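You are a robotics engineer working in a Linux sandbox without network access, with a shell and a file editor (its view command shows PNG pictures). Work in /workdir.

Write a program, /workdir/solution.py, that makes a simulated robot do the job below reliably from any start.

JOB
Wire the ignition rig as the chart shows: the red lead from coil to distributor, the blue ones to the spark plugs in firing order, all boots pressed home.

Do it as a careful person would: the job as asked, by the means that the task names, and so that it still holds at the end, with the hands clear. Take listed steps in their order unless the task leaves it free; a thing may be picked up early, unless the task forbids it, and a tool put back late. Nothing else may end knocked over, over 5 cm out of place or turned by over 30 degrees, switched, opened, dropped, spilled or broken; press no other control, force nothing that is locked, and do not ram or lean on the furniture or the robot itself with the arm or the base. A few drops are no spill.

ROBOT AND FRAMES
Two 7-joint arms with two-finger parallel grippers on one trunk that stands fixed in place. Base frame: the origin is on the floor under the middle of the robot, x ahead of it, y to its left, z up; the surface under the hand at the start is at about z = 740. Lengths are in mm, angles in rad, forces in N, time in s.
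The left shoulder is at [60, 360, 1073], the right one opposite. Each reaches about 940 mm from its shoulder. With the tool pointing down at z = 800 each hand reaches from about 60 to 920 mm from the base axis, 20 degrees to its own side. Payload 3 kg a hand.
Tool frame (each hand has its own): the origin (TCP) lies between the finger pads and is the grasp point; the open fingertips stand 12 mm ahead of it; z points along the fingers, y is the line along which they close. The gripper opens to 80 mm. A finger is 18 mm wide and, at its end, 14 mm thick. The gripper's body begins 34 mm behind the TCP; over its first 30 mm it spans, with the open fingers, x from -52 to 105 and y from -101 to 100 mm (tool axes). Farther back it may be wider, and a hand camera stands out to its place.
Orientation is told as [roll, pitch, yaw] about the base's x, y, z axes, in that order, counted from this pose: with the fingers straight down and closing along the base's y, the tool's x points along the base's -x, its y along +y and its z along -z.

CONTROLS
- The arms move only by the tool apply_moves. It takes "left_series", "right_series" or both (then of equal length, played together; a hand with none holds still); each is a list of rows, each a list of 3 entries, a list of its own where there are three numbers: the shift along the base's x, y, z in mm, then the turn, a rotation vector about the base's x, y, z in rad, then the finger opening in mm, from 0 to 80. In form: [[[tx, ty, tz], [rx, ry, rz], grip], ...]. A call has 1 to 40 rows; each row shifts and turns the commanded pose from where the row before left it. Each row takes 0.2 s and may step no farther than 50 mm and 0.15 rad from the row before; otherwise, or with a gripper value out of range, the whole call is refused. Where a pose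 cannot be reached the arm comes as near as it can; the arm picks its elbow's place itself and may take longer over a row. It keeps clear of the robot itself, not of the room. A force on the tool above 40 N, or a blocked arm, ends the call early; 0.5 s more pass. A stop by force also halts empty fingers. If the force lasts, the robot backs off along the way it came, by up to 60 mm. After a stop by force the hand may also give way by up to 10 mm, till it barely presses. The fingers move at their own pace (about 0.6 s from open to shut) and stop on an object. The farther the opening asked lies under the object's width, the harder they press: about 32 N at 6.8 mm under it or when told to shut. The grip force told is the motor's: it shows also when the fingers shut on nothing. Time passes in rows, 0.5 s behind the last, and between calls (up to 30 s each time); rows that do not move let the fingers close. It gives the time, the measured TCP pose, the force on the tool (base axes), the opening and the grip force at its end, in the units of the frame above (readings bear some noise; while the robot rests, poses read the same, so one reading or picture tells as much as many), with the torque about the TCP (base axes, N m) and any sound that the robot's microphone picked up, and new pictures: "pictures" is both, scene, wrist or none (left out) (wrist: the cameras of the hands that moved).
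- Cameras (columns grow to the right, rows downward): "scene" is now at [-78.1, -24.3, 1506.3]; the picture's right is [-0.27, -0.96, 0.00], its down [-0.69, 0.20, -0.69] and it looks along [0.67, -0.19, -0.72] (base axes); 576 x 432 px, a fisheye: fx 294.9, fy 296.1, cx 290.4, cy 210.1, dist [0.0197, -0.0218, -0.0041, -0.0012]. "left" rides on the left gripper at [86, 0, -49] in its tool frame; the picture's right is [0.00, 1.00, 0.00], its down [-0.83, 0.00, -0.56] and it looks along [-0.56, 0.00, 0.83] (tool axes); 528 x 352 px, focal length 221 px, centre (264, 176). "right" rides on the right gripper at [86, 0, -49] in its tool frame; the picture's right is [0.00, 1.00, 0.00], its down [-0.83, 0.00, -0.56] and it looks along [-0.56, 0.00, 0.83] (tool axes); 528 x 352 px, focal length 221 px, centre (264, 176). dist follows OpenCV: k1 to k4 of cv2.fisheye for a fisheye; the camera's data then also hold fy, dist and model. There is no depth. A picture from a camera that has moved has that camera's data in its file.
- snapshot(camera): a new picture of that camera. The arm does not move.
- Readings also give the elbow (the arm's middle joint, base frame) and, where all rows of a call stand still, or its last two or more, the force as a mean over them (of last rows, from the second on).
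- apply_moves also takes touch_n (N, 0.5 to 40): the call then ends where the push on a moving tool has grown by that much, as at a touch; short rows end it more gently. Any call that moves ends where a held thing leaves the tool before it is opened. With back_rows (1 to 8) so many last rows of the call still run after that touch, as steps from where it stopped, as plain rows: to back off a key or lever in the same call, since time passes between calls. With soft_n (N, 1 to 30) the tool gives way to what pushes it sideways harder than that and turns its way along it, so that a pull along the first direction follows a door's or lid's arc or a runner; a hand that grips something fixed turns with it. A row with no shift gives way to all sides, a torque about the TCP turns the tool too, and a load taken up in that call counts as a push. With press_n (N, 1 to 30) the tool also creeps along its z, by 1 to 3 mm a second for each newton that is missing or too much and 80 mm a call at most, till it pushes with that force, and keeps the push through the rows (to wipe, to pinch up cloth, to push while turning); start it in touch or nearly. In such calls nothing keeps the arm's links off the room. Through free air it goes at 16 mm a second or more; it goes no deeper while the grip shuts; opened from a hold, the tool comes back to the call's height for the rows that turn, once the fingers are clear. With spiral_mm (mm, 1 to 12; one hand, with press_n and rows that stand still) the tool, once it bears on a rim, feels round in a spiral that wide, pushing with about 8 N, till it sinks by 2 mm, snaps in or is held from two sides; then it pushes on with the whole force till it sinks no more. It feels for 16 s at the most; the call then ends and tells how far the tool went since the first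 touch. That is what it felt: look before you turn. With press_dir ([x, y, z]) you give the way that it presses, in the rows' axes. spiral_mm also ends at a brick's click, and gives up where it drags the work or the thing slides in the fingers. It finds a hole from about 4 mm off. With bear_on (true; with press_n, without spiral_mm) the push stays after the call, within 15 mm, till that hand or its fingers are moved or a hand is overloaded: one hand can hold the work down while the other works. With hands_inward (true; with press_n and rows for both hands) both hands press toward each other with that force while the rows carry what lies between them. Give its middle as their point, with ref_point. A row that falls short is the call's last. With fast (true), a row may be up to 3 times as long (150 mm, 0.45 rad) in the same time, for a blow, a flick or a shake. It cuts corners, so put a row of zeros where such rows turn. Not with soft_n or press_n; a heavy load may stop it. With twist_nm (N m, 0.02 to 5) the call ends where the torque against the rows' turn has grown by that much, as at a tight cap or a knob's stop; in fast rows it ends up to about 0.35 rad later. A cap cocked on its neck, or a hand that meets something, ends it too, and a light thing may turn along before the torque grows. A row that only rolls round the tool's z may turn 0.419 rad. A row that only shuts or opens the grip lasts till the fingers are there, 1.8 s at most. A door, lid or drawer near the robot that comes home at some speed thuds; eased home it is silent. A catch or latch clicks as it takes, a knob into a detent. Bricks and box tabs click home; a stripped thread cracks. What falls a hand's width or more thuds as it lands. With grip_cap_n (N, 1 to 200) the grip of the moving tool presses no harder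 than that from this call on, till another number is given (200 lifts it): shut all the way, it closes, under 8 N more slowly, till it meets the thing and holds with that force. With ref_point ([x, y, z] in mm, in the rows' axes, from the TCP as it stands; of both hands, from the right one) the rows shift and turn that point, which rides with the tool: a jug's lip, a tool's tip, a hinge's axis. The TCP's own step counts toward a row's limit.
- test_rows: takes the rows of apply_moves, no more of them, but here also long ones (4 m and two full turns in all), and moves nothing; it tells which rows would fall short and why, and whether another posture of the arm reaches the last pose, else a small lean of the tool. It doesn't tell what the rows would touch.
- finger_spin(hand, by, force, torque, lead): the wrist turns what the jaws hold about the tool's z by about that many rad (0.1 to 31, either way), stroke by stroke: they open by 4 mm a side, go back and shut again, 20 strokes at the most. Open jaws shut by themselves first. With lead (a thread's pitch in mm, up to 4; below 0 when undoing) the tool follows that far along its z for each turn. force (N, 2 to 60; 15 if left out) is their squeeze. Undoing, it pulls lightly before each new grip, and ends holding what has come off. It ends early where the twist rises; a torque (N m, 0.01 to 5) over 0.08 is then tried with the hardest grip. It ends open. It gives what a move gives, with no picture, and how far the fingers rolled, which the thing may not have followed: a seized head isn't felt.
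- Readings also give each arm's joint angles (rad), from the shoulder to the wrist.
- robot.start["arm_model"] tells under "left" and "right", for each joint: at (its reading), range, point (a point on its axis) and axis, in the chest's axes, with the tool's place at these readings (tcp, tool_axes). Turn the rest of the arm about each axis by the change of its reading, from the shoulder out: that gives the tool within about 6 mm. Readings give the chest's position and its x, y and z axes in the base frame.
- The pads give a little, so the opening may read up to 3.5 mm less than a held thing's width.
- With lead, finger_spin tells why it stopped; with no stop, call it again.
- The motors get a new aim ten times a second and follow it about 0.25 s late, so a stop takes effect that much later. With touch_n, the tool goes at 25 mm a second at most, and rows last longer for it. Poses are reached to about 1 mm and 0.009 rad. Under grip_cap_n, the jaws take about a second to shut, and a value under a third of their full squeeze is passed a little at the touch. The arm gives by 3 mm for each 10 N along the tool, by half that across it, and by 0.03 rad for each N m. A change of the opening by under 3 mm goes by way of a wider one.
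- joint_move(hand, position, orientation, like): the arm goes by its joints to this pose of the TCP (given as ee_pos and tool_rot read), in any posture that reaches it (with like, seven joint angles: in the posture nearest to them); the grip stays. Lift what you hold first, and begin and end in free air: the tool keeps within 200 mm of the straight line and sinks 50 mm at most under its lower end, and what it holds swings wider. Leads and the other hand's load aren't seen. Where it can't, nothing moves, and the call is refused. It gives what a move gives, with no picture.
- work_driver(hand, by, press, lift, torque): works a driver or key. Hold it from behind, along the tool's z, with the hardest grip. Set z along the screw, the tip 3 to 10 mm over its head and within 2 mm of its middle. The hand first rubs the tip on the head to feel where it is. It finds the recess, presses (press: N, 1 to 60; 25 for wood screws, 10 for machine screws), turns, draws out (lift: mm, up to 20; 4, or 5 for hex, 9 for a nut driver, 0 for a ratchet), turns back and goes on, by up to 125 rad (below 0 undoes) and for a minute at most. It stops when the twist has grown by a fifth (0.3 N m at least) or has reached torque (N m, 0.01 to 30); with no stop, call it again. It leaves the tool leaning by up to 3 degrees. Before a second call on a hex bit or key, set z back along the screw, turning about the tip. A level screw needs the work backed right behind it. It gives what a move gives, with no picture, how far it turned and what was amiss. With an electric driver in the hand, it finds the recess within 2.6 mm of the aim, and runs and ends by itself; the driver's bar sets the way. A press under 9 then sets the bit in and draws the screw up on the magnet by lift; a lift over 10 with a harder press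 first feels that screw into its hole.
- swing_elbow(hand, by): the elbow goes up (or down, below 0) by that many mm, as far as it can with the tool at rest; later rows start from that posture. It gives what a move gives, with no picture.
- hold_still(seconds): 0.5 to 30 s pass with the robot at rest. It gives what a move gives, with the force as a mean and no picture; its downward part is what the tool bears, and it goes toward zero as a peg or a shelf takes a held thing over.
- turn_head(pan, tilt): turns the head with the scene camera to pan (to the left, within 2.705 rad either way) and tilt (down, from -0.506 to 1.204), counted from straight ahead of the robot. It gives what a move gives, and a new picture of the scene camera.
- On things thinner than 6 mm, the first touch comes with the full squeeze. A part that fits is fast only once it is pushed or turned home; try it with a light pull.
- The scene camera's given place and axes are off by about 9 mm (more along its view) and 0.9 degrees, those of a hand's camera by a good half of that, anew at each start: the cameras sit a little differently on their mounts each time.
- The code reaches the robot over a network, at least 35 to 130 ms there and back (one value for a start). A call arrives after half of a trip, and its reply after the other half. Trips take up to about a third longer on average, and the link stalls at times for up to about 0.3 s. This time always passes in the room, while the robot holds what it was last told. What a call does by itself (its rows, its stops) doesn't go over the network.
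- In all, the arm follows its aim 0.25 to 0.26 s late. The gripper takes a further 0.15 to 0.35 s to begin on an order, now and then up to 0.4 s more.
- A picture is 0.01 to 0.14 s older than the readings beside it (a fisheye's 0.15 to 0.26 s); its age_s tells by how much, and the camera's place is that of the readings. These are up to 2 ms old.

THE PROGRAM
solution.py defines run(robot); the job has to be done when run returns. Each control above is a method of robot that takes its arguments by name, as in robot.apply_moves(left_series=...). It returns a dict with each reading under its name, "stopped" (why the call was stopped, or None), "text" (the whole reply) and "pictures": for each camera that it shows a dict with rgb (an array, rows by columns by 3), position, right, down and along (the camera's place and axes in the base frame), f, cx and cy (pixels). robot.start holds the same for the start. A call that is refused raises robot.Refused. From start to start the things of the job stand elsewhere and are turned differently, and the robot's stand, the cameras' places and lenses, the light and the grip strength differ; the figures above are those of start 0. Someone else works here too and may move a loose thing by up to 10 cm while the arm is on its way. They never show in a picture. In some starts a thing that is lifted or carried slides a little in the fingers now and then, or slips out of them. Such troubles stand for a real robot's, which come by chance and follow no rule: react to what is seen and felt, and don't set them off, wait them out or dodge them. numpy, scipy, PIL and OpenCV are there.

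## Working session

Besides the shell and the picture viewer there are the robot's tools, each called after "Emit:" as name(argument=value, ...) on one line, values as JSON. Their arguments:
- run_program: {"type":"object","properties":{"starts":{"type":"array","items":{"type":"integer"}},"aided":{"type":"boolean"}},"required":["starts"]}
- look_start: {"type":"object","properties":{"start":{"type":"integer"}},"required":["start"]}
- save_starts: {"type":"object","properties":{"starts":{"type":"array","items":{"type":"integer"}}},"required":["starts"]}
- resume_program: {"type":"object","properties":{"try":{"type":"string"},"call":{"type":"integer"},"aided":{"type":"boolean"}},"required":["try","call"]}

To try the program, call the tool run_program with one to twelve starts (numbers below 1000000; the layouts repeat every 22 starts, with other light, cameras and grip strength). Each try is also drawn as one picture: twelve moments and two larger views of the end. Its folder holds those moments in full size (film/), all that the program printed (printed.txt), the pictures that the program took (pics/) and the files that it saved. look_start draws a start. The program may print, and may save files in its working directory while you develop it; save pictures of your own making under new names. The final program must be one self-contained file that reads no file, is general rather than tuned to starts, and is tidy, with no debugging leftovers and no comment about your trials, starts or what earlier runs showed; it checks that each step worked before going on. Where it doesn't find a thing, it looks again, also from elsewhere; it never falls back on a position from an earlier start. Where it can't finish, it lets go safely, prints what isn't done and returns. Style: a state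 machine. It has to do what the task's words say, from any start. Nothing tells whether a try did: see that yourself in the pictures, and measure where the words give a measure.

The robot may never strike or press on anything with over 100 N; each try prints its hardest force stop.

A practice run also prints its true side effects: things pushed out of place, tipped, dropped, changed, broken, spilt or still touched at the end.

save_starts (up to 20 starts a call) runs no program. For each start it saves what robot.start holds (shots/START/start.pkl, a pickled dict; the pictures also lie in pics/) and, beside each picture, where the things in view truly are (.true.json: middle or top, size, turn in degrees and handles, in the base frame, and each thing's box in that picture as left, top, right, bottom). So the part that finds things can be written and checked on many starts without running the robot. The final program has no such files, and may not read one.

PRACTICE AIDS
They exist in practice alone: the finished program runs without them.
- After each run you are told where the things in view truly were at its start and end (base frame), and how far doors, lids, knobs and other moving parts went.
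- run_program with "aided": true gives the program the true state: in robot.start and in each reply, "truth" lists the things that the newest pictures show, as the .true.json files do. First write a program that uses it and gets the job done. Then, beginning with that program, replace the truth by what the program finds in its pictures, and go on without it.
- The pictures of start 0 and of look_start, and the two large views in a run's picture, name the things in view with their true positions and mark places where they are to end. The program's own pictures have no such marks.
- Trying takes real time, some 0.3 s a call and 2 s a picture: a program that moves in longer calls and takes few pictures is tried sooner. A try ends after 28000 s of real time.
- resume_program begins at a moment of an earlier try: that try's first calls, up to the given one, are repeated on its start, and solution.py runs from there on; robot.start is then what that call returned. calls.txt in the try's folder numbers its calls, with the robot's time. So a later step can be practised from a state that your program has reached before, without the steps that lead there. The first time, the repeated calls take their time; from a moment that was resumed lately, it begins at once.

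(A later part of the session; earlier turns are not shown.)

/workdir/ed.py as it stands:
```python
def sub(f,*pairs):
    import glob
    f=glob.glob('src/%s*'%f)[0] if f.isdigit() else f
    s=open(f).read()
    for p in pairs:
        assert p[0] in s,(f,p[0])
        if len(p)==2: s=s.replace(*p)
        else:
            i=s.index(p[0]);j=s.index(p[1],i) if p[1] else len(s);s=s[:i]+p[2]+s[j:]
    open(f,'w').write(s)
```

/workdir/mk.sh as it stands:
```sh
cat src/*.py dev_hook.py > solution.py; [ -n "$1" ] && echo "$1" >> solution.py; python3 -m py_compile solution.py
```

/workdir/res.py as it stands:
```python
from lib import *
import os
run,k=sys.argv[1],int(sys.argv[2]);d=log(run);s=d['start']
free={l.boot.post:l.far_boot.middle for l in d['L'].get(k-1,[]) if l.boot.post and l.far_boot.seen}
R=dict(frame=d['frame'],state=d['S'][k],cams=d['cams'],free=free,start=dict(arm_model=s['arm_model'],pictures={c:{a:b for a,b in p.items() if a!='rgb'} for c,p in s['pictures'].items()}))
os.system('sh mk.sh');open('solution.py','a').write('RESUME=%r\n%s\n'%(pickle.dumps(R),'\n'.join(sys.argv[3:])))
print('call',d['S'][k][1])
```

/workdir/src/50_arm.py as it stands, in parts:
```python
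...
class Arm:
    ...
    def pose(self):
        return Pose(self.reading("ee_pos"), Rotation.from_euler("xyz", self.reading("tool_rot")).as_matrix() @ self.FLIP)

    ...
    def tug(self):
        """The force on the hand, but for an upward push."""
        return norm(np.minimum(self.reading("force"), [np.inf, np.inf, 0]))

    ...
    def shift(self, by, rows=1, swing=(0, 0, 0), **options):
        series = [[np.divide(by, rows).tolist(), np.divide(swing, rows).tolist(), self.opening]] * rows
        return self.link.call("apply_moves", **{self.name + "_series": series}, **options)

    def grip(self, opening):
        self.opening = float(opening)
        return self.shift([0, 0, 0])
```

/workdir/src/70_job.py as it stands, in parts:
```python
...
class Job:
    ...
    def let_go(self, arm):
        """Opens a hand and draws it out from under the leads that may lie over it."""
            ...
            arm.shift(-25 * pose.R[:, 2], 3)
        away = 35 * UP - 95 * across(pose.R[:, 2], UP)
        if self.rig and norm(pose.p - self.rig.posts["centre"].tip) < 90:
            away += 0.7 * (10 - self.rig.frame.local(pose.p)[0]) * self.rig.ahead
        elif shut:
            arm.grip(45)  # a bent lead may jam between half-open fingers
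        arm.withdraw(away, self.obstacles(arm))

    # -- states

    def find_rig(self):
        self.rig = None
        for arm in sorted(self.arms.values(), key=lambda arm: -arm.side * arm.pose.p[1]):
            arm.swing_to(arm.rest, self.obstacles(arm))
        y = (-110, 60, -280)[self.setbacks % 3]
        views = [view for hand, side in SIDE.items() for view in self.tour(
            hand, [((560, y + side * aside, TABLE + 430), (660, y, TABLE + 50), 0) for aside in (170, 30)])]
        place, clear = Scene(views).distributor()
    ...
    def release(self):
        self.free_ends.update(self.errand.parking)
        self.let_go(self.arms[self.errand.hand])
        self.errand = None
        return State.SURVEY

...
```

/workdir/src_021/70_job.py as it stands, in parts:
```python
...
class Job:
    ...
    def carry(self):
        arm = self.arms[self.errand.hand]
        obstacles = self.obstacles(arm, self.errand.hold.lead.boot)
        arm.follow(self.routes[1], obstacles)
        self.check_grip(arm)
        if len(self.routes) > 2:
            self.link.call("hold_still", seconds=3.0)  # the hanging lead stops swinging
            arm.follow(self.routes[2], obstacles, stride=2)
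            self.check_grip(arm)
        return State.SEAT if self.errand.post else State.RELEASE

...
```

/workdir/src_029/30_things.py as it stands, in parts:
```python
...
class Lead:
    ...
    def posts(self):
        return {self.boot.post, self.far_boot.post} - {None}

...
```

Emit:
resume_program(try="029_start96", call=779)

```text
start 96: the program ran to its end; ended at 1266 s after 21 calls; force stops 0; side effects: none; picture: runs/040_start96/film.png
truly, at the start (base frame, mm): blue ignition lead middle [608.0, 83.0, 744.0]; black tower boot middle [738.0, 126.0, 749.0], turned -58.0 degrees; orange plug boot middle [697.0, 178.0, 748.0], turned -58.0 degrees; blue ignition lead middle [420.0, -117.0, 744.0]; black tower boot middle [557.0, -143.0, 749.0], turned -87.0 degrees; orange plug boot middle [539.0, -54.0, 753.0], turned -76.0 degrees; blue ignition lead middle [520.0, -63.0, 746.0]; black tower boot middle [634.0, -136.0, 749.0], turned -110.0 degrees; orange plug boot middle [649.0, -81.0, 748.0], turned -111.0 degrees; blue ignition lead middle [529.0, -206.0, 744.0]; black tower boot middle [650.0, -269.0, 749.0], turned -104.0 degrees; orange plug boot middle [659.0, -204.0, 748.0], turned -104.0 degrees; red ignition lead middle [630.0, -393.0, 744.0]; black tower boot middle [728.0, -484.0, 749.0], turned -119.0 degrees; black tower boot middle [759.0, -426.0, 749.0], turned -119.0 degrees
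truly, at the end (base frame, mm): blue ignition lead middle [645.0, -95.0, 843.0]; black tower boot middle [734.0, -187.0, 860.0], turned -6.0 degrees; orange plug boot middle [710.0, 64.0, 785.0], turned -88.0 degrees; blue ignition lead middle [533.0, 6.0, 755.0]; black tower boot middle [493.0, -163.0, 749.0], turned -178.0 degrees; orange plug boot middle [710.0, 19.0, 785.0], turned -90.0 degrees; blue ignition lead middle [657.0, -145.0, 866.0]; black tower boot middle [779.0, -232.0, 860.0], turned 164.0 degrees; orange plug boot middle [710.0, -73.0, 785.0], turned -90.0 degrees; blue ignition lead middle [685.0, -112.0, 853.0]; black tower boot middle [779.0, -186.0, 862.0], turned 26.0 degrees; orange plug boot middle [710.0, -27.0, 785.0], turned -90.0 degrees; red ignition lead middle [647.0, -247.0, 864.0]; black tower boot middle [756.0, -210.0, 861.0], turned 180.0 degrees; car battery middle [960.0, -600.0, 835.0], turned -96.0 degrees; wiring chart middle [942.0, -53.0, 873.0], turned -93.0 degrees
[0.5 1.  1.3 0.6 0.5 0.6 0.6 0.3 1.  0.4 1.2 0.4 1.1 0.5 1.5 0.4 0.6 0.6 1.1 0.8]
sim 1266 real 7 cpu 0 setbacks 0 errands 12
```

```bash
cd /workdir && export OMP_NUM_THREADS=1; python res.py 029_start96 13 "$(cat pre6.txt)" "AWAY='[(-35*z,4),14,(35*UP-95*across(z,UP)+22*level(0),9),(90*UP,6)]'" "HAND='right'"
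```

```text
call 787
```

Emit:
resume_program(try="029_start96", call=830)

```text
start 96: the program ran to its end; ended at 1351 s after 21 calls; force stops 0; side effects: none; picture: runs/041_start96/film.png
truly, at the start (base frame, mm): blue ignition lead middle [608.0, 83.0, 744.0]; black tower boot middle [738.0, 126.0, 749.0], turned -58.0 degrees; orange plug boot middle [697.0, 178.0, 748.0], turned -58.0 degrees; blue ignition lead middle [420.0, -117.0, 744.0]; black tower boot middle [557.0, -143.0, 749.0], turned -87.0 degrees; orange plug boot middle [539.0, -54.0, 753.0], turned -76.0 degrees; blue ignition lead middle [520.0, -63.0, 746.0]; black tower boot middle [634.0, -136.0, 749.0], turned -110.0 degrees; orange plug boot middle [649.0, -81.0, 748.0], turned -111.0 degrees; blue ignition lead middle [529.0, -206.0, 744.0]; black tower boot middle [650.0, -269.0, 749.0], turned -104.0 degrees; orange plug boot middle [659.0, -204.0, 748.0], turned -104.0 degrees; red ignition lead middle [630.0, -393.0, 744.0]; black tower boot middle [728.0, -484.0, 749.0], turned -119.0 degrees; black tower boot middle [759.0, -426.0, 749.0], turned -119.0 degrees
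truly, at the end (base frame, mm): blue ignition lead middle [646.0, -96.0, 841.0]; black tower boot middle [734.0, -187.0, 860.0], turned -6.0 degrees; orange plug boot middle [710.0, 64.0, 785.0], turned -88.0 degrees; blue ignition lead middle [642.0, -109.0, 858.0]; black tower boot middle [734.0, -232.0, 860.0], turned 173.0 degrees; orange plug boot middle [710.0, 19.0, 785.0], turned -90.0 degrees; blue ignition lead middle [657.0, -149.0, 865.0]; black tower boot middle [779.0, -232.0, 860.0], turned 164.0 degrees; orange plug boot middle [710.0, -73.0, 785.0], turned -90.0 degrees; blue ignition lead middle [686.0, -115.0, 851.0]; black tower boot middle [779.0, -186.0, 862.0], turned 26.0 degrees; orange plug boot middle [710.0, -27.0, 785.0], turned -90.0 degrees; red ignition lead middle [646.0, -242.0, 857.0]; black tower boot middle [756.0, -210.0, 861.0], turned 180.0 degrees; black tower boot middle [717.0, -330.0, 785.0], turned -91.0 degrees; car battery middle [960.0, -600.0, 835.0], turned -96.0 degrees
[0.8 0.8 0.4 0.5 0.2 0.4 1.  1.2 0.8 0.9 0.2 1.2 1.  1.4 2.  0.9 0.4 0.7 1.2 0.8]
sim 1351 real 8 cpu 0 setbacks 0 errands 13
```

```bash
cd /workdir && export OMP_NUM_THREADS=1; python res.py 029_start107 10 "$(cat pre6.txt)" "AWAY='[(-35*z,4),14,(35*UP-95*across(z,UP)-8*level(0),9),(90*UP,6)]'"
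```

```text
call 594
```

Emit:
resume_program(try="029_start107", call=638)

```text
start 107: the program ran to its end; ended at 1022 s after 21 calls; force stops 0; side effects: none; picture: runs/042_start107/film.png
truly, at the start (base frame, mm): blue ignition lead middle [499.0, 244.0, 744.0]; black tower boot middle [636.0, 247.0, 749.0], turned -75.0 degrees; orange plug boot middle [612.0, 309.0, 748.0], turned -75.0 degrees; blue ignition lead middle [403.0, 75.0, 744.0]; black tower boot middle [538.0, 93.0, 749.0], turned -69.0 degrees; orange plug boot middle [508.0, 152.0, 748.0], turned -69.0 degrees; blue ignition lead middle [517.0, 68.0, 746.0]; black tower boot middle [652.0, 42.0, 750.0], turned -79.0 degrees; orange plug boot middle [633.0, 106.0, 748.0], turned -79.0 degrees; blue ignition lead middle [464.0, -122.0, 744.0]; black tower boot middle [598.0, -96.0, 749.0], turned -65.0 degrees; orange plug boot middle [567.0, -42.0, 748.0], turned -68.0 degrees; red ignition lead middle [391.0, -234.0, 746.0]; black tower boot middle [520.0, -258.0, 750.0], turned 66.0 degrees; black tower boot middle [504.0, -300.0, 750.0], turned 73.0 degrees; wiring chart middle [921.0, 72.0, 873.0], turned -90.0 degrees
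truly, at the end (base frame, mm): blue ignition lead middle [480.0, 62.0, 757.0]; black tower boot middle [436.0, -108.0, 749.0], turned -178.0 degrees; orange plug boot middle [660.0, 77.0, 785.0], turned -90.0 degrees; blue ignition lead middle [483.0, 155.0, 755.0]; black tower boot middle [444.0, -14.0, 749.0], turned -177.0 degrees; orange plug boot middle [660.0, 169.0, 785.0], turned -90.0 degrees; blue ignition lead middle [637.0, 50.0, 852.0]; black tower boot middle [729.0, -37.0, 861.0], turned 5.0 degrees; orange plug boot middle [660.0, 123.0, 785.0], turned -90.0 degrees; blue ignition lead middle [590.0, 68.0, 852.0]; black tower boot middle [684.0, -37.0, 860.0], turned -8.0 degrees; orange plug boot middle [660.0, 214.0, 785.0], turned -88.0 degrees; red ignition lead middle [602.0, -103.0, 876.0]; black tower boot middle [667.0, -180.0, 785.0], turned 89.0 degrees; black tower boot middle [707.0, -60.0, 860.0], turned -2.0 degrees; wiring chart middle [921.0, 72.0, 873.0], turned -90.0 degrees
[1.6 1.5 1.7 0.8 0.3 0.7 2.3 2.6 3.2 3.8 3.6 3.9 4.4 1.2 0.8 0.3 0.3 0.7 0.9 0.9]
sim 1022 real 17 cpu 1 setbacks 0 errands 10
```

```bash
cd /workdir && export OMP_NUM_THREADS=1; python res.py 029_start91 12 "$(cat pre6.txt)" "AWAY='[(-35*z,4),14,(35*UP-95*across(z,UP)-8*level(0),9),(90*UP,6)]'"
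```

```text
call 703
```

Emit:
resume_program(try="029_start91", call=747)

```text
start 91: the program ran to its end; ended at 1216 s after 21 calls; force stops 0; side effects: none; picture: runs/043_start91/film.png
truly, at the start (base frame, mm): blue ignition lead middle [358.0, 255.0, 744.0]; black tower boot middle [494.0, 255.0, 749.0], turned -76.0 degrees; orange plug boot middle [472.0, 318.0, 748.0], turned -76.0 degrees; blue ignition lead middle [457.0, 203.0, 744.0]; black tower boot middle [585.0, 194.0, 749.0], turned -92.0 degrees; orange plug boot middle [581.0, 260.0, 748.0], turned -91.0 degrees; blue ignition lead middle [458.0, 94.0, 744.0]; black tower boot middle [590.0, 60.0, 749.0], turned -91.0 degrees; orange plug boot middle [585.0, 126.0, 748.0], turned -91.0 degrees; blue ignition lead middle [493.0, -54.0, 744.0]; black tower boot middle [628.0, -75.0, 749.0], turned -85.0 degrees; orange plug boot middle [615.0, -10.0, 748.0], turned -85.0 degrees; red ignition lead middle [421.0, -226.0, 744.0]; black tower boot middle [550.0, -189.0, 749.0], turned -60.0 degrees; black tower boot middle [516.0, -132.0, 749.0], turned -60.0 degrees
truly, at the end (base frame, mm): blue ignition lead middle [481.0, 111.0, 757.0]; black tower boot middle [437.0, -59.0, 749.0], turned 179.0 degrees; orange plug boot middle [660.0, 127.0, 785.0], turned -90.0 degrees; blue ignition lead middle [493.0, 185.0, 755.0]; black tower boot middle [493.0, 26.0, 749.0], turned -175.0 degrees; orange plug boot middle [660.0, 219.0, 785.0], turned -90.0 degrees; blue ignition lead middle [637.0, 93.0, 859.0]; black tower boot middle [729.0, 14.0, 861.0], turned 22.0 degrees; orange plug boot middle [660.0, 173.0, 785.0], turned -90.0 degrees; blue ignition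 lead middle [596.0, 117.0, 855.0]; black tower boot middle [684.0, 13.0, 860.0], turned -21.0 degrees; orange plug boot middle [660.0, 265.0, 785.0], turned -88.0 degrees; red ignition lead middle [599.0, -48.0, 865.0]; black tower boot middle [707.0, -10.0, 860.0], turned 176.0 degrees; black tower boot middle [667.0, -129.0, 785.0], turned -91.0 degrees; wiring chart middle [868.0, 186.0, 873.0], turned -92.0 degrees
[1.3 2.1 2.1 1.6 1.1 2.1 3.3 4.4 5.  5.5 4.9 5.3 6.8 0.9 0.5 1.2 0.7 1.2 0.9 0.4]
sim 1216 real 17 cpu 1 setbacks 0 errands 12
```

```bash
cd /workdir && export OMP_NUM_THREADS=1; cat runs/043_start91/log.txt; python res.py 029_start91 12 "$(cat pre6.txt)" "AWAY='[(-35*z,4),9,(-100*z,9),(90*UP,6)]'"
```

```text
[726.7  25.3 861.1] [[-0.12, 0.63, -0.77], [0.98, 0.2, 0.02], [0.17, -0.75, -0.64]]
grip 14 13.7 4
     #713 force left [-0.3, -5.0, 0.6] [3, 90, 158]
     #714 force left [-1.1, -5.4, -0.4] [1, 98, 162]
     #716 force left [-0.5, -5.3, -0.1] [-5, 113, 169]
     #717 force left [-0.5, -6.7, -0.7] [-8, 120, 173]
[[-0.7 -1.1 -0.4 -1.2 -0.2  0.2 -0.6  0.2 -0.3 -1.1  0.1 -0.5 -0.5  0.1  0.1 -0.2  0.7 -0.2  0.3 -0.3]
 [-0.8 -1.2 -1.5 -1.1 -0.5 -2.1 -3.2 -4.  -5.  -5.4 -4.9 -5.3 -6.7 -0.6  0.5 -0.1  0.1  1.2  0.3  0. ]
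 [ 0.8  1.3  1.4  0.1  1.   0.4  0.3  1.8  0.6 -0.4 -0.4 -0.1 -0.7  0.6  0.1 -1.2  0.1 -0.1  0.8 -0.3]]
[1.3 2.1 2.1 1.6 1.1 2.1 3.3 4.4 5.  5.5 4.9 5.3 6.8 0.9 0.5 1.2 0.7 1.2 0.9 0.4]
sim 1216 real 17 cpu 1 setbacks 0 errands 12
call 703
```

Emit:
resume_program(try="029_start91", call=747)

```text
start 91: the program ran to its end; ended at 1216 s after 21 calls; force stops 0; side effects: none; picture: runs/044_start91/film.png
truly, at the start (base frame, mm): blue ignition lead middle [358.0, 255.0, 744.0]; black tower boot middle [494.0, 255.0, 749.0], turned -76.0 degrees; orange plug boot middle [472.0, 318.0, 748.0], turned -76.0 degrees; blue ignition lead middle [457.0, 203.0, 744.0]; black tower boot middle [585.0, 194.0, 749.0], turned -92.0 degrees; orange plug boot middle [581.0, 260.0, 748.0], turned -91.0 degrees; blue ignition lead middle [458.0, 94.0, 744.0]; black tower boot middle [590.0, 60.0, 749.0], turned -91.0 degrees; orange plug boot middle [585.0, 126.0, 748.0], turned -91.0 degrees; blue ignition lead middle [493.0, -54.0, 744.0]; black tower boot middle [628.0, -75.0, 749.0], turned -85.0 degrees; orange plug boot middle [615.0, -10.0, 748.0], turned -85.0 degrees; red ignition lead middle [421.0, -226.0, 744.0]; black tower boot middle [550.0, -189.0, 749.0], turned -60.0 degrees; black tower boot middle [516.0, -132.0, 749.0], turned -60.0 degrees
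truly, at the end (base frame, mm): blue ignition lead middle [481.0, 111.0, 757.0]; black tower boot middle [437.0, -59.0, 749.0], turned 179.0 degrees; orange plug boot middle [660.0, 127.0, 785.0], turned -90.0 degrees; blue ignition lead middle [493.0, 185.0, 755.0]; black tower boot middle [493.0, 26.0, 749.0], turned -175.0 degrees; orange plug boot middle [660.0, 219.0, 785.0], turned -90.0 degrees; blue ignition lead middle [636.0, 92.0, 858.0]; black tower boot middle [729.0, 14.0, 861.0], turned 20.0 degrees; orange plug boot middle [660.0, 173.0, 785.0], turned -90.0 degrees; blue ignition lead middle [595.0, 117.0, 855.0]; black tower boot middle [684.0, 13.0, 860.0], turned -21.0 degrees; orange plug boot middle [660.0, 265.0, 785.0], turned -88.0 degrees; red ignition lead middle [599.0, -48.0, 865.0]; black tower boot middle [707.0, -10.0, 860.0], turned 176.0 degrees; black tower boot middle [667.0, -129.0, 785.0], turned -91.0 degrees; wiring chart middle [868.0, 186.0, 873.0], turned -92.0 degrees
[1.5 2.  2.  1.6 1.  1.8 1.8 2.4 5.  3.9 1.4 1.  0.6 1.2 0.9 0.7 1.1 0.8 1.4 0.6]
sim 1216 real 16 cpu 0 setbacks 0 errands 12
```

```bash
cd /workdir && export OMP_NUM_THREADS=1; python res.py 029_start91 12 "$(cat pre6.txt)" "AWAY='[(-35*z,4),10,(-80*z-35*P.R[:,1],9),(90*UP,6)]'"
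```

```text
call 703
```

Emit:
resume_program(try="029_start91", call=747)

```text
start 91: the program ran to its end; ended at 1216 s after 21 calls; force stops 0; side effects: none; picture: runs/045_start91/film.png
truly, at the start (base frame, mm): blue ignition lead middle [358.0, 255.0, 744.0]; black tower boot middle [494.0, 255.0, 749.0], turned -76.0 degrees; orange plug boot middle [472.0, 318.0, 748.0], turned -76.0 degrees; blue ignition lead middle [457.0, 203.0, 744.0]; black tower boot middle [585.0, 194.0, 749.0], turned -92.0 degrees; orange plug boot middle [581.0, 260.0, 748.0], turned -91.0 degrees; blue ignition lead middle [458.0, 94.0, 744.0]; black tower boot middle [590.0, 60.0, 749.0], turned -91.0 degrees; orange plug boot middle [585.0, 126.0, 748.0], turned -91.0 degrees; blue ignition lead middle [493.0, -54.0, 744.0]; black tower boot middle [628.0, -75.0, 749.0], turned -85.0 degrees; orange plug boot middle [615.0, -10.0, 748.0], turned -85.0 degrees; red ignition lead middle [421.0, -226.0, 744.0]; black tower boot middle [550.0, -189.0, 749.0], turned -60.0 degrees; black tower boot middle [516.0, -132.0, 749.0], turned -60.0 degrees
truly, at the end (base frame, mm): blue ignition lead middle [481.0, 111.0, 757.0]; black tower boot middle [437.0, -59.0, 749.0], turned 179.0 degrees; orange plug boot middle [660.0, 127.0, 785.0], turned -90.0 degrees; blue ignition lead middle [493.0, 185.0, 755.0]; black tower boot middle [493.0, 26.0, 749.0], turned -175.0 degrees; orange plug boot middle [660.0, 219.0, 785.0], turned -90.0 degrees; blue ignition lead middle [635.0, 90.0, 856.0]; black tower boot middle [729.0, 13.0, 860.0], turned 17.0 degrees; orange plug boot middle [660.0, 173.0, 785.0], turned -90.0 degrees; blue ignition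 lead middle [595.0, 117.0, 854.0]; black tower boot middle [684.0, 13.0, 860.0], turned -21.0 degrees; orange plug boot middle [660.0, 265.0, 785.0], turned -88.0 degrees; red ignition lead middle [599.0, -48.0, 865.0]; black tower boot middle [707.0, -10.0, 860.0], turned 176.0 degrees; black tower boot middle [667.0, -129.0, 785.0], turned -91.0 degrees; wiring chart middle [868.0, 186.0, 873.0], turned -92.0 degrees
[1.5 2.  2.  1.6 1.  1.4 2.6 2.3 2.5 2.7 1.  0.6 0.8 1.6 0.7 0.5 0.6 0.6 0.1 1. ]
sim 1216 real 15 cpu 0 setbacks 0 errands 12
```

```bash
cd /workdir && export OMP_NUM_THREADS=1; python - <<'E'
from ed import sub
sub('70',('''        self.free_ends.update(self.errand.parking)
        self.let_go(self.arms[self.errand.hand])
''','''        arm = self.arms[self.errand.hand]
        self.free_ends.update(self.errand.parking)
        if self.errand.post is self.rig.posts["far left"]:
            self.slip_out(arm)
        self.let_go(arm)
'''),('''    # -- states
''','''    def slip_out(self, arm):
        """Lets go of a boot whose lead has wound round the far finger: narrow fingers leave the loop without a tug."""
        back = -arm.pose.R[:, 2]
        arm.grip(arm.width + 7)
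        arm.shift(35 * back, 4)
        arm.grip(10)
        arm.shift(80 * back - 35 * self.rig.ahead, 9)

    # -- states
'''))
E
python res.py 029_start107 10 "$(cat pre6.txt)" "AWAY='[(-35*z,4),10,(-80*z-35*level(0),9),(90*UP,6)]'"
```

```text
call 594
```

Emit:
resume_program(try="029_start107", call=638)

```text
start 107: the program ran to its end; ended at 1022 s after 21 calls; force stops 0; side effects: none; picture: runs/046_start107/film.png
truly, at the start (base frame, mm): blue ignition lead middle [499.0, 244.0, 744.0]; black tower boot middle [636.0, 247.0, 749.0], turned -75.0 degrees; orange plug boot middle [612.0, 309.0, 748.0], turned -75.0 degrees; blue ignition lead middle [403.0, 75.0, 744.0]; black tower boot middle [538.0, 93.0, 749.0], turned -69.0 degrees; orange plug boot middle [508.0, 152.0, 748.0], turned -69.0 degrees; blue ignition lead middle [517.0, 68.0, 746.0]; black tower boot middle [652.0, 42.0, 750.0], turned -79.0 degrees; orange plug boot middle [633.0, 106.0, 748.0], turned -79.0 degrees; blue ignition lead middle [464.0, -122.0, 744.0]; black tower boot middle [598.0, -96.0, 749.0], turned -65.0 degrees; orange plug boot middle [567.0, -42.0, 748.0], turned -68.0 degrees; red ignition lead middle [391.0, -234.0, 746.0]; black tower boot middle [520.0, -258.0, 750.0], turned 66.0 degrees; black tower boot middle [504.0, -300.0, 750.0], turned 73.0 degrees; wiring chart middle [921.0, 72.0, 873.0], turned -90.0 degrees
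truly, at the end (base frame, mm): blue ignition lead middle [480.0, 62.0, 757.0]; black tower boot middle [436.0, -108.0, 749.0], turned -178.0 degrees; orange plug boot middle [660.0, 77.0, 785.0], turned -90.0 degrees; blue ignition lead middle [483.0, 155.0, 755.0]; black tower boot middle [444.0, -14.0, 749.0], turned -177.0 degrees; orange plug boot middle [660.0, 169.0, 785.0], turned -90.0 degrees; blue ignition lead middle [638.0, 48.0, 851.0]; black tower boot middle [729.0, -37.0, 860.0], turned 0.0 degrees; orange plug boot middle [660.0, 123.0, 785.0], turned -90.0 degrees; blue ignition lead middle [590.0, 68.0, 852.0]; black tower boot middle [684.0, -37.0, 860.0], turned -8.0 degrees; orange plug boot middle [660.0, 214.0, 785.0], turned -88.0 degrees; red ignition lead middle [602.0, -103.0, 876.0]; black tower boot middle [667.0, -180.0, 785.0], turned 89.0 degrees; black tower boot middle [707.0, -60.0, 860.0], turned -2.0 degrees; wiring chart middle [921.0, 72.0, 873.0], turned -90.0 degrees
[1.6 1.5 1.7 0.8 0.3 0.4 0.7 1.9 0.5 1.2 0.5 0.5 1.4 0.7 0.7 0.5 0.9 0.2 1.2 0.3]
sim 1022 real 18 cpu 0 setbacks 0 errands 10
```

```bash
cd /workdir && export OMP_NUM_THREADS=1; python res.py 029_start96 11 "$(cat pre6.txt)" "AWAY='[(-35*z,4),10,(-80*z-35*level(0),9),(90*UP,6)]'"
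```

```text
call 680
```

Emit:
resume_program(try="029_start96", call=725)

```text
start 96: the program ran to its end; ended at 1181 s after 21 calls; force stops 0; side effects: none; picture: runs/047_start96/film.png
truly, at the start (base frame, mm): blue ignition lead middle [608.0, 83.0, 744.0]; black tower boot middle [738.0, 126.0, 749.0], turned -58.0 degrees; orange plug boot middle [697.0, 178.0, 748.0], turned -58.0 degrees; blue ignition lead middle [420.0, -117.0, 744.0]; black tower boot middle [557.0, -143.0, 749.0], turned -87.0 degrees; orange plug boot middle [539.0, -54.0, 753.0], turned -76.0 degrees; blue ignition lead middle [520.0, -63.0, 746.0]; black tower boot middle [634.0, -136.0, 749.0], turned -110.0 degrees; orange plug boot middle [649.0, -81.0, 748.0], turned -111.0 degrees; blue ignition lead middle [529.0, -206.0, 744.0]; black tower boot middle [650.0, -269.0, 749.0], turned -104.0 degrees; orange plug boot middle [659.0, -204.0, 748.0], turned -104.0 degrees; red ignition lead middle [630.0, -393.0, 744.0]; black tower boot middle [728.0, -484.0, 749.0], turned -119.0 degrees; black tower boot middle [759.0, -426.0, 749.0], turned -119.0 degrees
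truly, at the end (base frame, mm): blue ignition lead middle [643.0, -91.0, 840.0]; black tower boot middle [734.0, -187.0, 860.0], turned -6.0 degrees; orange plug boot middle [710.0, 65.0, 785.0], turned -88.0 degrees; blue ignition lead middle [533.0, 6.0, 755.0]; black tower boot middle [493.0, -163.0, 749.0], turned -178.0 degrees; orange plug boot middle [710.0, 19.0, 785.0], turned -90.0 degrees; blue ignition lead middle [530.0, -87.0, 757.0]; black tower boot middle [484.0, -256.0, 749.0], turned -178.0 degrees; orange plug boot middle [710.0, -73.0, 785.0], turned -90.0 degrees; blue ignition lead middle [682.0, -112.0, 849.0]; black tower boot middle [779.0, -186.0, 861.0], turned 24.0 degrees; orange plug boot middle [710.0, -27.0, 785.0], turned -90.0 degrees; red ignition lead middle [647.0, -247.0, 864.0]; black tower boot middle [756.0, -210.0, 861.0], turned 179.0 degrees; black tower boot middle [717.0, -330.0, 785.0], turned -91.0 degrees; wiring chart middle [942.0, -53.0, 873.0], turned -93.0 degrees
[2.5 2.2 1.9 2.  2.  1.7 1.1 1.9 2.  2.  0.7 0.6 1.1 0.3 1.4 1.2 1.  0.9 0.7 0.9]
sim 1181 real 16 cpu 0 setbacks 0 errands 11
```

```bash
cd /workdir && cat src/20_kin.py src/30_things.py
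```

```text
# ---------------------------------------------------------------- arm postures

def angle_about(axis, a, b):
    """The turn about the axis that brings a toward b."""
    a, b = across(a, axis), across(b, axis)
    return np.arctan2(np.cross(a, b) @ axis, np.sum(a * b, -1))


def angles_about_two(outer, inner, a, b, branch):
    """Turns about two crossing axes, the inner one first, that bring a to b, and where there are such."""
    cos = outer @ inner
    s = (b @ outer - cos * (a @ inner)) / (1 - cos ** 2)
    t = (a @ inner - cos * (b @ outer)) / (1 - cos ** 2)
    rest = (1 - s ** 2 - t ** 2 - 2 * s * t * cos) / (1 - cos ** 2)
    between = np.outer(s, outer) + np.outer(t, inner) + np.outer(branch * np.sqrt(np.abs(rest)), np.cross(outer, inner))
    return angle_about(outer, between, b), angle_about(inner, a, between), rest >= 0


class Kinematics:
    """One arm's joints, worked out for many postures at once."""

    EASY = np.array([0.2, 0.3, 0.0, 1.9, 0.4, 1.1, -1.6])
    WEIGHT = np.array([0.15, 0.1, 0.5, 0.05, 0.12, 0.25, 0.08])

    def __init__(self, model, chest):
        self.at = np.array(model["at"])
        self.low, self.high = np.array(model["range"]).T
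        self.points = chest.world(model["point"])
        self.axes = unit(np.array(model["axis"]) @ chest.R.T)
        self.tool = Pose(chest.world(model["tcp"]), chest.R @ np.array(model["tool_axes"]).T)
        self.skew = [np.cross(np.eye(3), axis) for axis in self.axes]

    def spin(self, joint, by):
        K, by = self.skew[joint], by[:, None, None]
        return np.eye(3) + np.sin(by) * K + (1 - np.cos(by)) * (K @ K)

    def forward(self, q):
        """TCP, tool axes and the middles of balls along the arm, for each row of joint angles."""
        R, t, points, axes = np.tile(np.eye(3), (len(q), 1, 1)), np.zeros((len(q), 3)), [], []
        for joint, point in enumerate(self.points):
            points.append(R @ point + t)
            axes.append(R @ self.axes[joint])
            R = R @ self.spin(joint, q[:, joint] - self.at[joint])
            t = points[-1] - R @ point
        tcp, elbow, wrist, flange = R @ self.tool.p + t, points[3], points[4], points[6]
        balls = [points[2], elbow + 50 * axes[3], elbow - 50 * axes[3], (2 * elbow + wrist) / 3,
                 (elbow + 2 * wrist) / 3, wrist + 55 * axes[5], wrist - 55 * axes[5], flange]
        return tcp, R @ self.tool.R, np.stack(balls, 1)

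    def pose(self, q):
        p, R, _ = self.forward(np.array([q]))
        return Pose(p[0], R[0])

    def leeway(self, q):
        return np.minimum(q - self.low, self.high - q)

    def postures(self, pose):
        """All postures that reach the pose: in closed form, for each of many angles of the last joint."""
        last, wrist_branch, shoulder_branch = (a.ravel() for a in np.meshgrid(
            np.arange(self.low[6] + 0.11, self.high[6] - 0.1, 0.025) - self.at[6], (1, -1), (1, -1)))
        shoulder, elbow, wrist, flange = self.points[[0, 3, 4, 6]]
        axes, moved = self.axes, pose.R @ self.tool.R.T
        R = moved @ self.spin(6, -last)
        span = shoulder - (pose.p + moved @ (flange - self.tool.p) + R @ (wrist - flange))
        upper, fore = norm(shoulder - elbow), norm(wrist - elbow)
        cos = (upper ** 2 + fore ** 2 - norm(span) ** 2) / (2 * upper * fore)
        bent = angle_about(axes[3], wrist - elbow, shoulder - elbow)
        q4 = bent - np.sign(bent) * np.arccos(np.clip(cos, -1, 1))
        seen_from_forearm = unit(elbow + self.spin(3, -q4) @ (shoulder - elbow) - wrist)
        seen_from_hand = unit(np.einsum("nji,nj->ni", R, span))
        q5, q6, wrist_ok = angles_about_two(axes[4], axes[5], seen_from_hand, seen_from_forearm, wrist_branch)
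        R = R @ self.spin(5, -q6) @ self.spin(4, -q5) @ self.spin(3, -q4)
        q1, q2, shoulder_ok = angles_about_two(axes[0], axes[1], axes[2], R @ axes[2], shoulder_branch)
        q3 = angle_about(axes[2], axes[3], self.spin(1, -q2) @ self.spin(0, -q1) @ R @ axes[3])
        q = self.low + (np.column_stack([q1, q2, q3, q4, q5, q6, last]) + self.at - self.low) % (2 * np.pi)
        easy = (self.leeway(q).min(1) > 0.1) & (q[:, 3] > 0.6) & (np.abs(q[:, 2]) < 1.6)
        return q[(np.abs(cos) < 1) & wrist_ok & shoulder_ok & easy]

    def strain(self, q):
        """How awkward postures are."""
        return (self.WEIGHT * (q - self.EASY) ** 2 + 5 * np.maximum(0.5 - self.leeway(q), 0) ** 2).sum(-1)


# ---------------------------------------------------------------- the things of the job

CABLE_RADIUS = 3.5
LEAD_LENGTH = 535.0  # from mouth to mouth
# The chart: the coil feeds the centre tower, and the others follow clockwise in the firing order 1-3-4-2.
WIRING = {"coil": "centre", "plug 1": "near left", "plug 3": "far left", "plug 4": "far right", "plug 2": "near right"}
PARTNER = {tower: name for name, tower in WIRING.items()}


@dataclass(frozen=True)
class Mould:
    """A kind of boot. `hold` and `depth` (how far a post goes in) count from the mouth."""
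    colour: str
    radius: float
    length: float
    hold: float
    depth: float


BLACK = Mould("black", 9.0, 36.0, 20.0, 15.5)
ORANGE = Mould("orange", 8.0, 50.0, 25.0, 27.5)


@dataclass(eq=False)
class Boot:
    mould: Mould
    mouth: np.ndarray
    axis: np.ndarray  # out of the mouth
    post: str = None  # what it sits on
    seen: bool = True  # else it is only known from where its cable ends

    def behind_mouth(self, by):
        return self.mouth - np.multiply.outer(by, self.axis)

    @property
    def middle(self):
        return self.behind_mouth(self.mould.length / 2)

    @property
    def tail(self):
        return self.behind_mouth(self.mould.length)

    def balls(self):
        return balls(self.behind_mouth(np.arange(6, self.mould.length - 6, 5)), self.mould.radius)


@dataclass(eq=False)
class Lead:
    """A lead, taken from one of its ends."""
    colour: str
    boot: Boot
    far_boot: Boot
    path: np.ndarray  # the cable from boot to far_boot

    def reversed(self):
        return Lead(self.colour, self.far_boot, self.boot, self.path[::-1])

    @property
    def posts(self):
        return {self.boot.post, self.far_boot.post} - {None}

    @property
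    def curl(self):
        """1 where the far leg of the lead's loop lies left of the near one, -1 where it lies to the right."""
        ways = np.diff(self.path, axis=0)
        return -np.sign(np.cross(ways[:-1], ways[1:])[:, 2].sum())

    @property
    def crossed(self):
        """Whether the legs of the lead's loop touch, so that one may stay hooked on the other when lifted."""
        parts = self.balls()[:, :2]
        return cdist(parts[:len(parts) // 3], parts[-len(parts) // 3:]).min() < 18

    @property
    def ahead(self):
        """The way in which the loop as a whole points; a kink may leave a boot pointing elsewhere."""
        return unit((self.boot.mouth + self.far_boot.mouth) / 2 - self.path[len(self.path) // 2])

    @property
    def tidy(self):
        """Whether the lead lies as it must for its near boot to go on a plug."""
        return self.curl < 0 and not self.crossed and self.boot.seen

    @property
    def pinned(self):
        """How surely the far leg lies on the near one, from 0 to 1."""
        parts = self.balls()
        return lies_on(parts[-len(parts) // 3:], parts[:len(parts) // 3])

    def balls(self):
        """The lead as an obstacle. Where it arches through the air it gives way, so it counts as thinner."""
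        give = np.clip(0.3 * (self.path[:, 2] - TABLE - 25), 0, 9)
        return np.vstack([self.boot.balls(), balls(self.path, CABLE_RADIUS - give), self.far_boot.balls()[::-1]])


def lies_on(upper, lower):
    """How surely one string of balls lies on another, from 0 to 1."""
    apart = cdist(lower[:, :2], upper[:, :2])

    def heights(parts, apart):
        """Where two cables run together the views blend them, so their heights are taken from either side."""
        sure = np.flatnonzero((apart.min(1) > 8) | (parts[:, 3] > CABLE_RADIUS))
        return np.interp(np.arange(len(parts)), sure, parts[sure, 2])

    i, j = np.nonzero(apart < np.maximum(lower[:, 3:], upper[:, 3]) + 2)
    above = heights(upper, apart.T)[j] - heights(lower, apart)[i]
    return ramp(above[above < 30], 0.5, 4).max(initial=0)


@dataclass
class Post:
    """A spark plug or tower that takes a boot."""
    name: str
    mould: Mould
    tip: np.ndarray
    axis: np.ndarray  # the way in which the boot is pushed on

    def seated(self):
        return Boot(self.mould, self.tip + self.axis * self.mould.depth, self.axis, self.name)


def balls(points, radius):
    points = np.reshape(points, (-1, 3))
    return np.column_stack([points, np.broadcast_to(radius, len(points))])


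def box_skin(low, high, step):
    points = grid(*(np.linspace(a, b, int((b - a) / step) + 2) for a, b in zip(low, high)))
    return balls(points[(np.isclose(points, low) | np.isclose(points, high)).any(1)], 0)


class Rig:
    """The rig's parts. Its frame lies on the table under the distributor, with the plugs pointing along -x."""

    TOWER_HEIGHT = 118.6
    TOWERS = {"centre": (0, 0), "near left": (-22.35, 22.35), "far left": (22.35, 22.35),
              "far right": (22.35, -22.35), "near right": (-22.35, -22.35)}
    PLUGS = {"plug %d" % (i + 1): (-50.0, 274.6 - 46 * i, 45.0) for i in range(4)}
    COIL = (-38.0, -120.5, 45.3)
    NEAR_EDGE, LEFT_EDGE, WALL = -352, 710, -595

    def __init__(self, frame):
        self.frame = frame
        self.ahead = frame.R[:, 0]
        posts = [Post(name, BLACK, frame.world([*at, self.TOWER_HEIGHT]), -UP) for name, at in self.TOWERS.items()]
        posts += [Post(name, ORANGE, frame.world(at), self.ahead) for name, at in self.PLUGS.items()]
        posts.append(Post("coil", BLACK, frame.world(self.COIL), self.ahead))
        self.posts = {post.name: post for post in posts}
        solid = self.solid()
        self.balls = balls(frame.world(solid[:, :3]), solid[:, 3])
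        self.tree = cKDTree(self.balls[:, :3])

    def floor(self, points):
        """The height under which nothing lies at these points."""
        x, y, _ = np.moveaxis(self.frame.local(points), -1, 0)
        chart = np.where(np.abs(y - 160) < 270, 4 * np.maximum(x - 30, 0), 0)
        return TABLE + chart - 2 * np.maximum(self.NEAR_EDGE - 10 - x, 0)

    def heading(self, degrees):
        return self.frame.R @ level(np.radians(degrees))

    def solid(self):
        """Balls over the rig, and over the space behind it where the chart and the battery stand."""
        ring = np.array([level(a) for a in np.arange(0, 6.28, 0.2)])
        cap = [ring * 37 + UP * z for z in range(8, 89, 8)] + [ring * r + UP * 88 for r in (12, 25)]
        coil = [ring[:, ::-1] * (22 if x > 30 else 12) + self.COIL + [x, 0, 0] for x in range(28, 150, 8)]
        return np.vstack([
            balls(cap, 6), balls(coil, 6), box_skin((45, -27, 15), (75, 27, 70), 10),
            balls([[*at, z] for at in self.TOWERS.values() for z in (98, 105, 112)], 6.5),
            balls([np.add(at, [x, 0, 0]) for at in (*self.PLUGS.values(), self.COIL) for x in range(6, 46, 6)], 6),
            box_skin((-40, -40, 8), (40, 40, 9), 8), box_skin((-4, 107, 0), (44, 305, 71), 10),
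            balls([[62 + 0.5 * z, y, z] for y, z in grid(range(-110, 430, 18), range(0, 271, 18))], 0),
            box_skin((100, -560, 0), (300, -250, 195), 25), box_skin((100, 440, 0), (300, 640, 90), 25)])


# ---------------------------------------------------------------- keeping clear

LINK_RADIUS = 60.0
HAND_BALLS = np.array([[0, 0, -10, 40], [0, 70, -66, 45], [0, -70, -66, 45], [93, 0, -60, 20], [0, 0, -120, 55]])


def hand_boxes(width):
    """The hand as rounded boxes in the tool frame: middle, half sizes, rounding."""
    boxes = [[0, 0, -49, 17, 95, 10, 5], [0, 0, -84, 24, 92, 14, 8], [-37, 0, -70, 15, 20, 25, 0],
             [93, 0, -60, 0, 0, 0, 18], [55, 0, -68, 25, 4, 0, 8], [0, 0, -145, 0, 0, 5, 52]]
    for side in (1, -1):
        for z, tall, thick in ((2, 10, 7), (-13, 5, 10), (-26, 8, 14)):
            boxes.append([0, side * (width / 2 + thick), z, 9, thick, tall, 0])
    boxes = np.array(boxes, float)
    return boxes[:, :3], boxes[:, 3:6], boxes[:, 6]


class Obstacles:
    """Balls that the robot keeps clear of, beside the table and the wall on its right; `soft` ones where it can."""

    def __init__(self, parts, wall, soft=()):
        self.balls, self.wall = np.vstack(parts), wall
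        self.soft = Obstacles(soft, wall) if soft else None
        self.tree = cKDTree(self.balls[:, :3])

    def gap(self, points):
        apart, nearest = self.tree.query(points, distance_upper_bound=200)
        apart = apart - self.balls[np.minimum(nearest, len(self.balls) - 1), 3]
        return np.minimum(apart, np.minimum(points[..., 2] - TABLE, points[..., 1] - self.wall))

    def hand_gap(self, pose, width):
        """The free space round a hand, up to 60 mm; the table only counts where the hand would touch it."""
        middle, half, rounding = hand_boxes(width)
        least = (pose.world(middle) - half @ np.abs(pose.R.T) - rounding[:, None]).min(0)
        if least[2] < TABLE + 0.3:
            return least[2] - TABLE - 10
        near = self.balls[self.tree.query_ball_point(pose.world([0, 0, -70]), 180)]
        beyond = np.abs(pose.local(near[:, :3])[:, None] - middle) - half
        apart = norm(np.maximum(beyond, 0)) + np.minimum(beyond.max(2), 0) - rounding - near[:, 3:]
        return min(apart.min(initial=60), least[1] - self.wall - 20)
```

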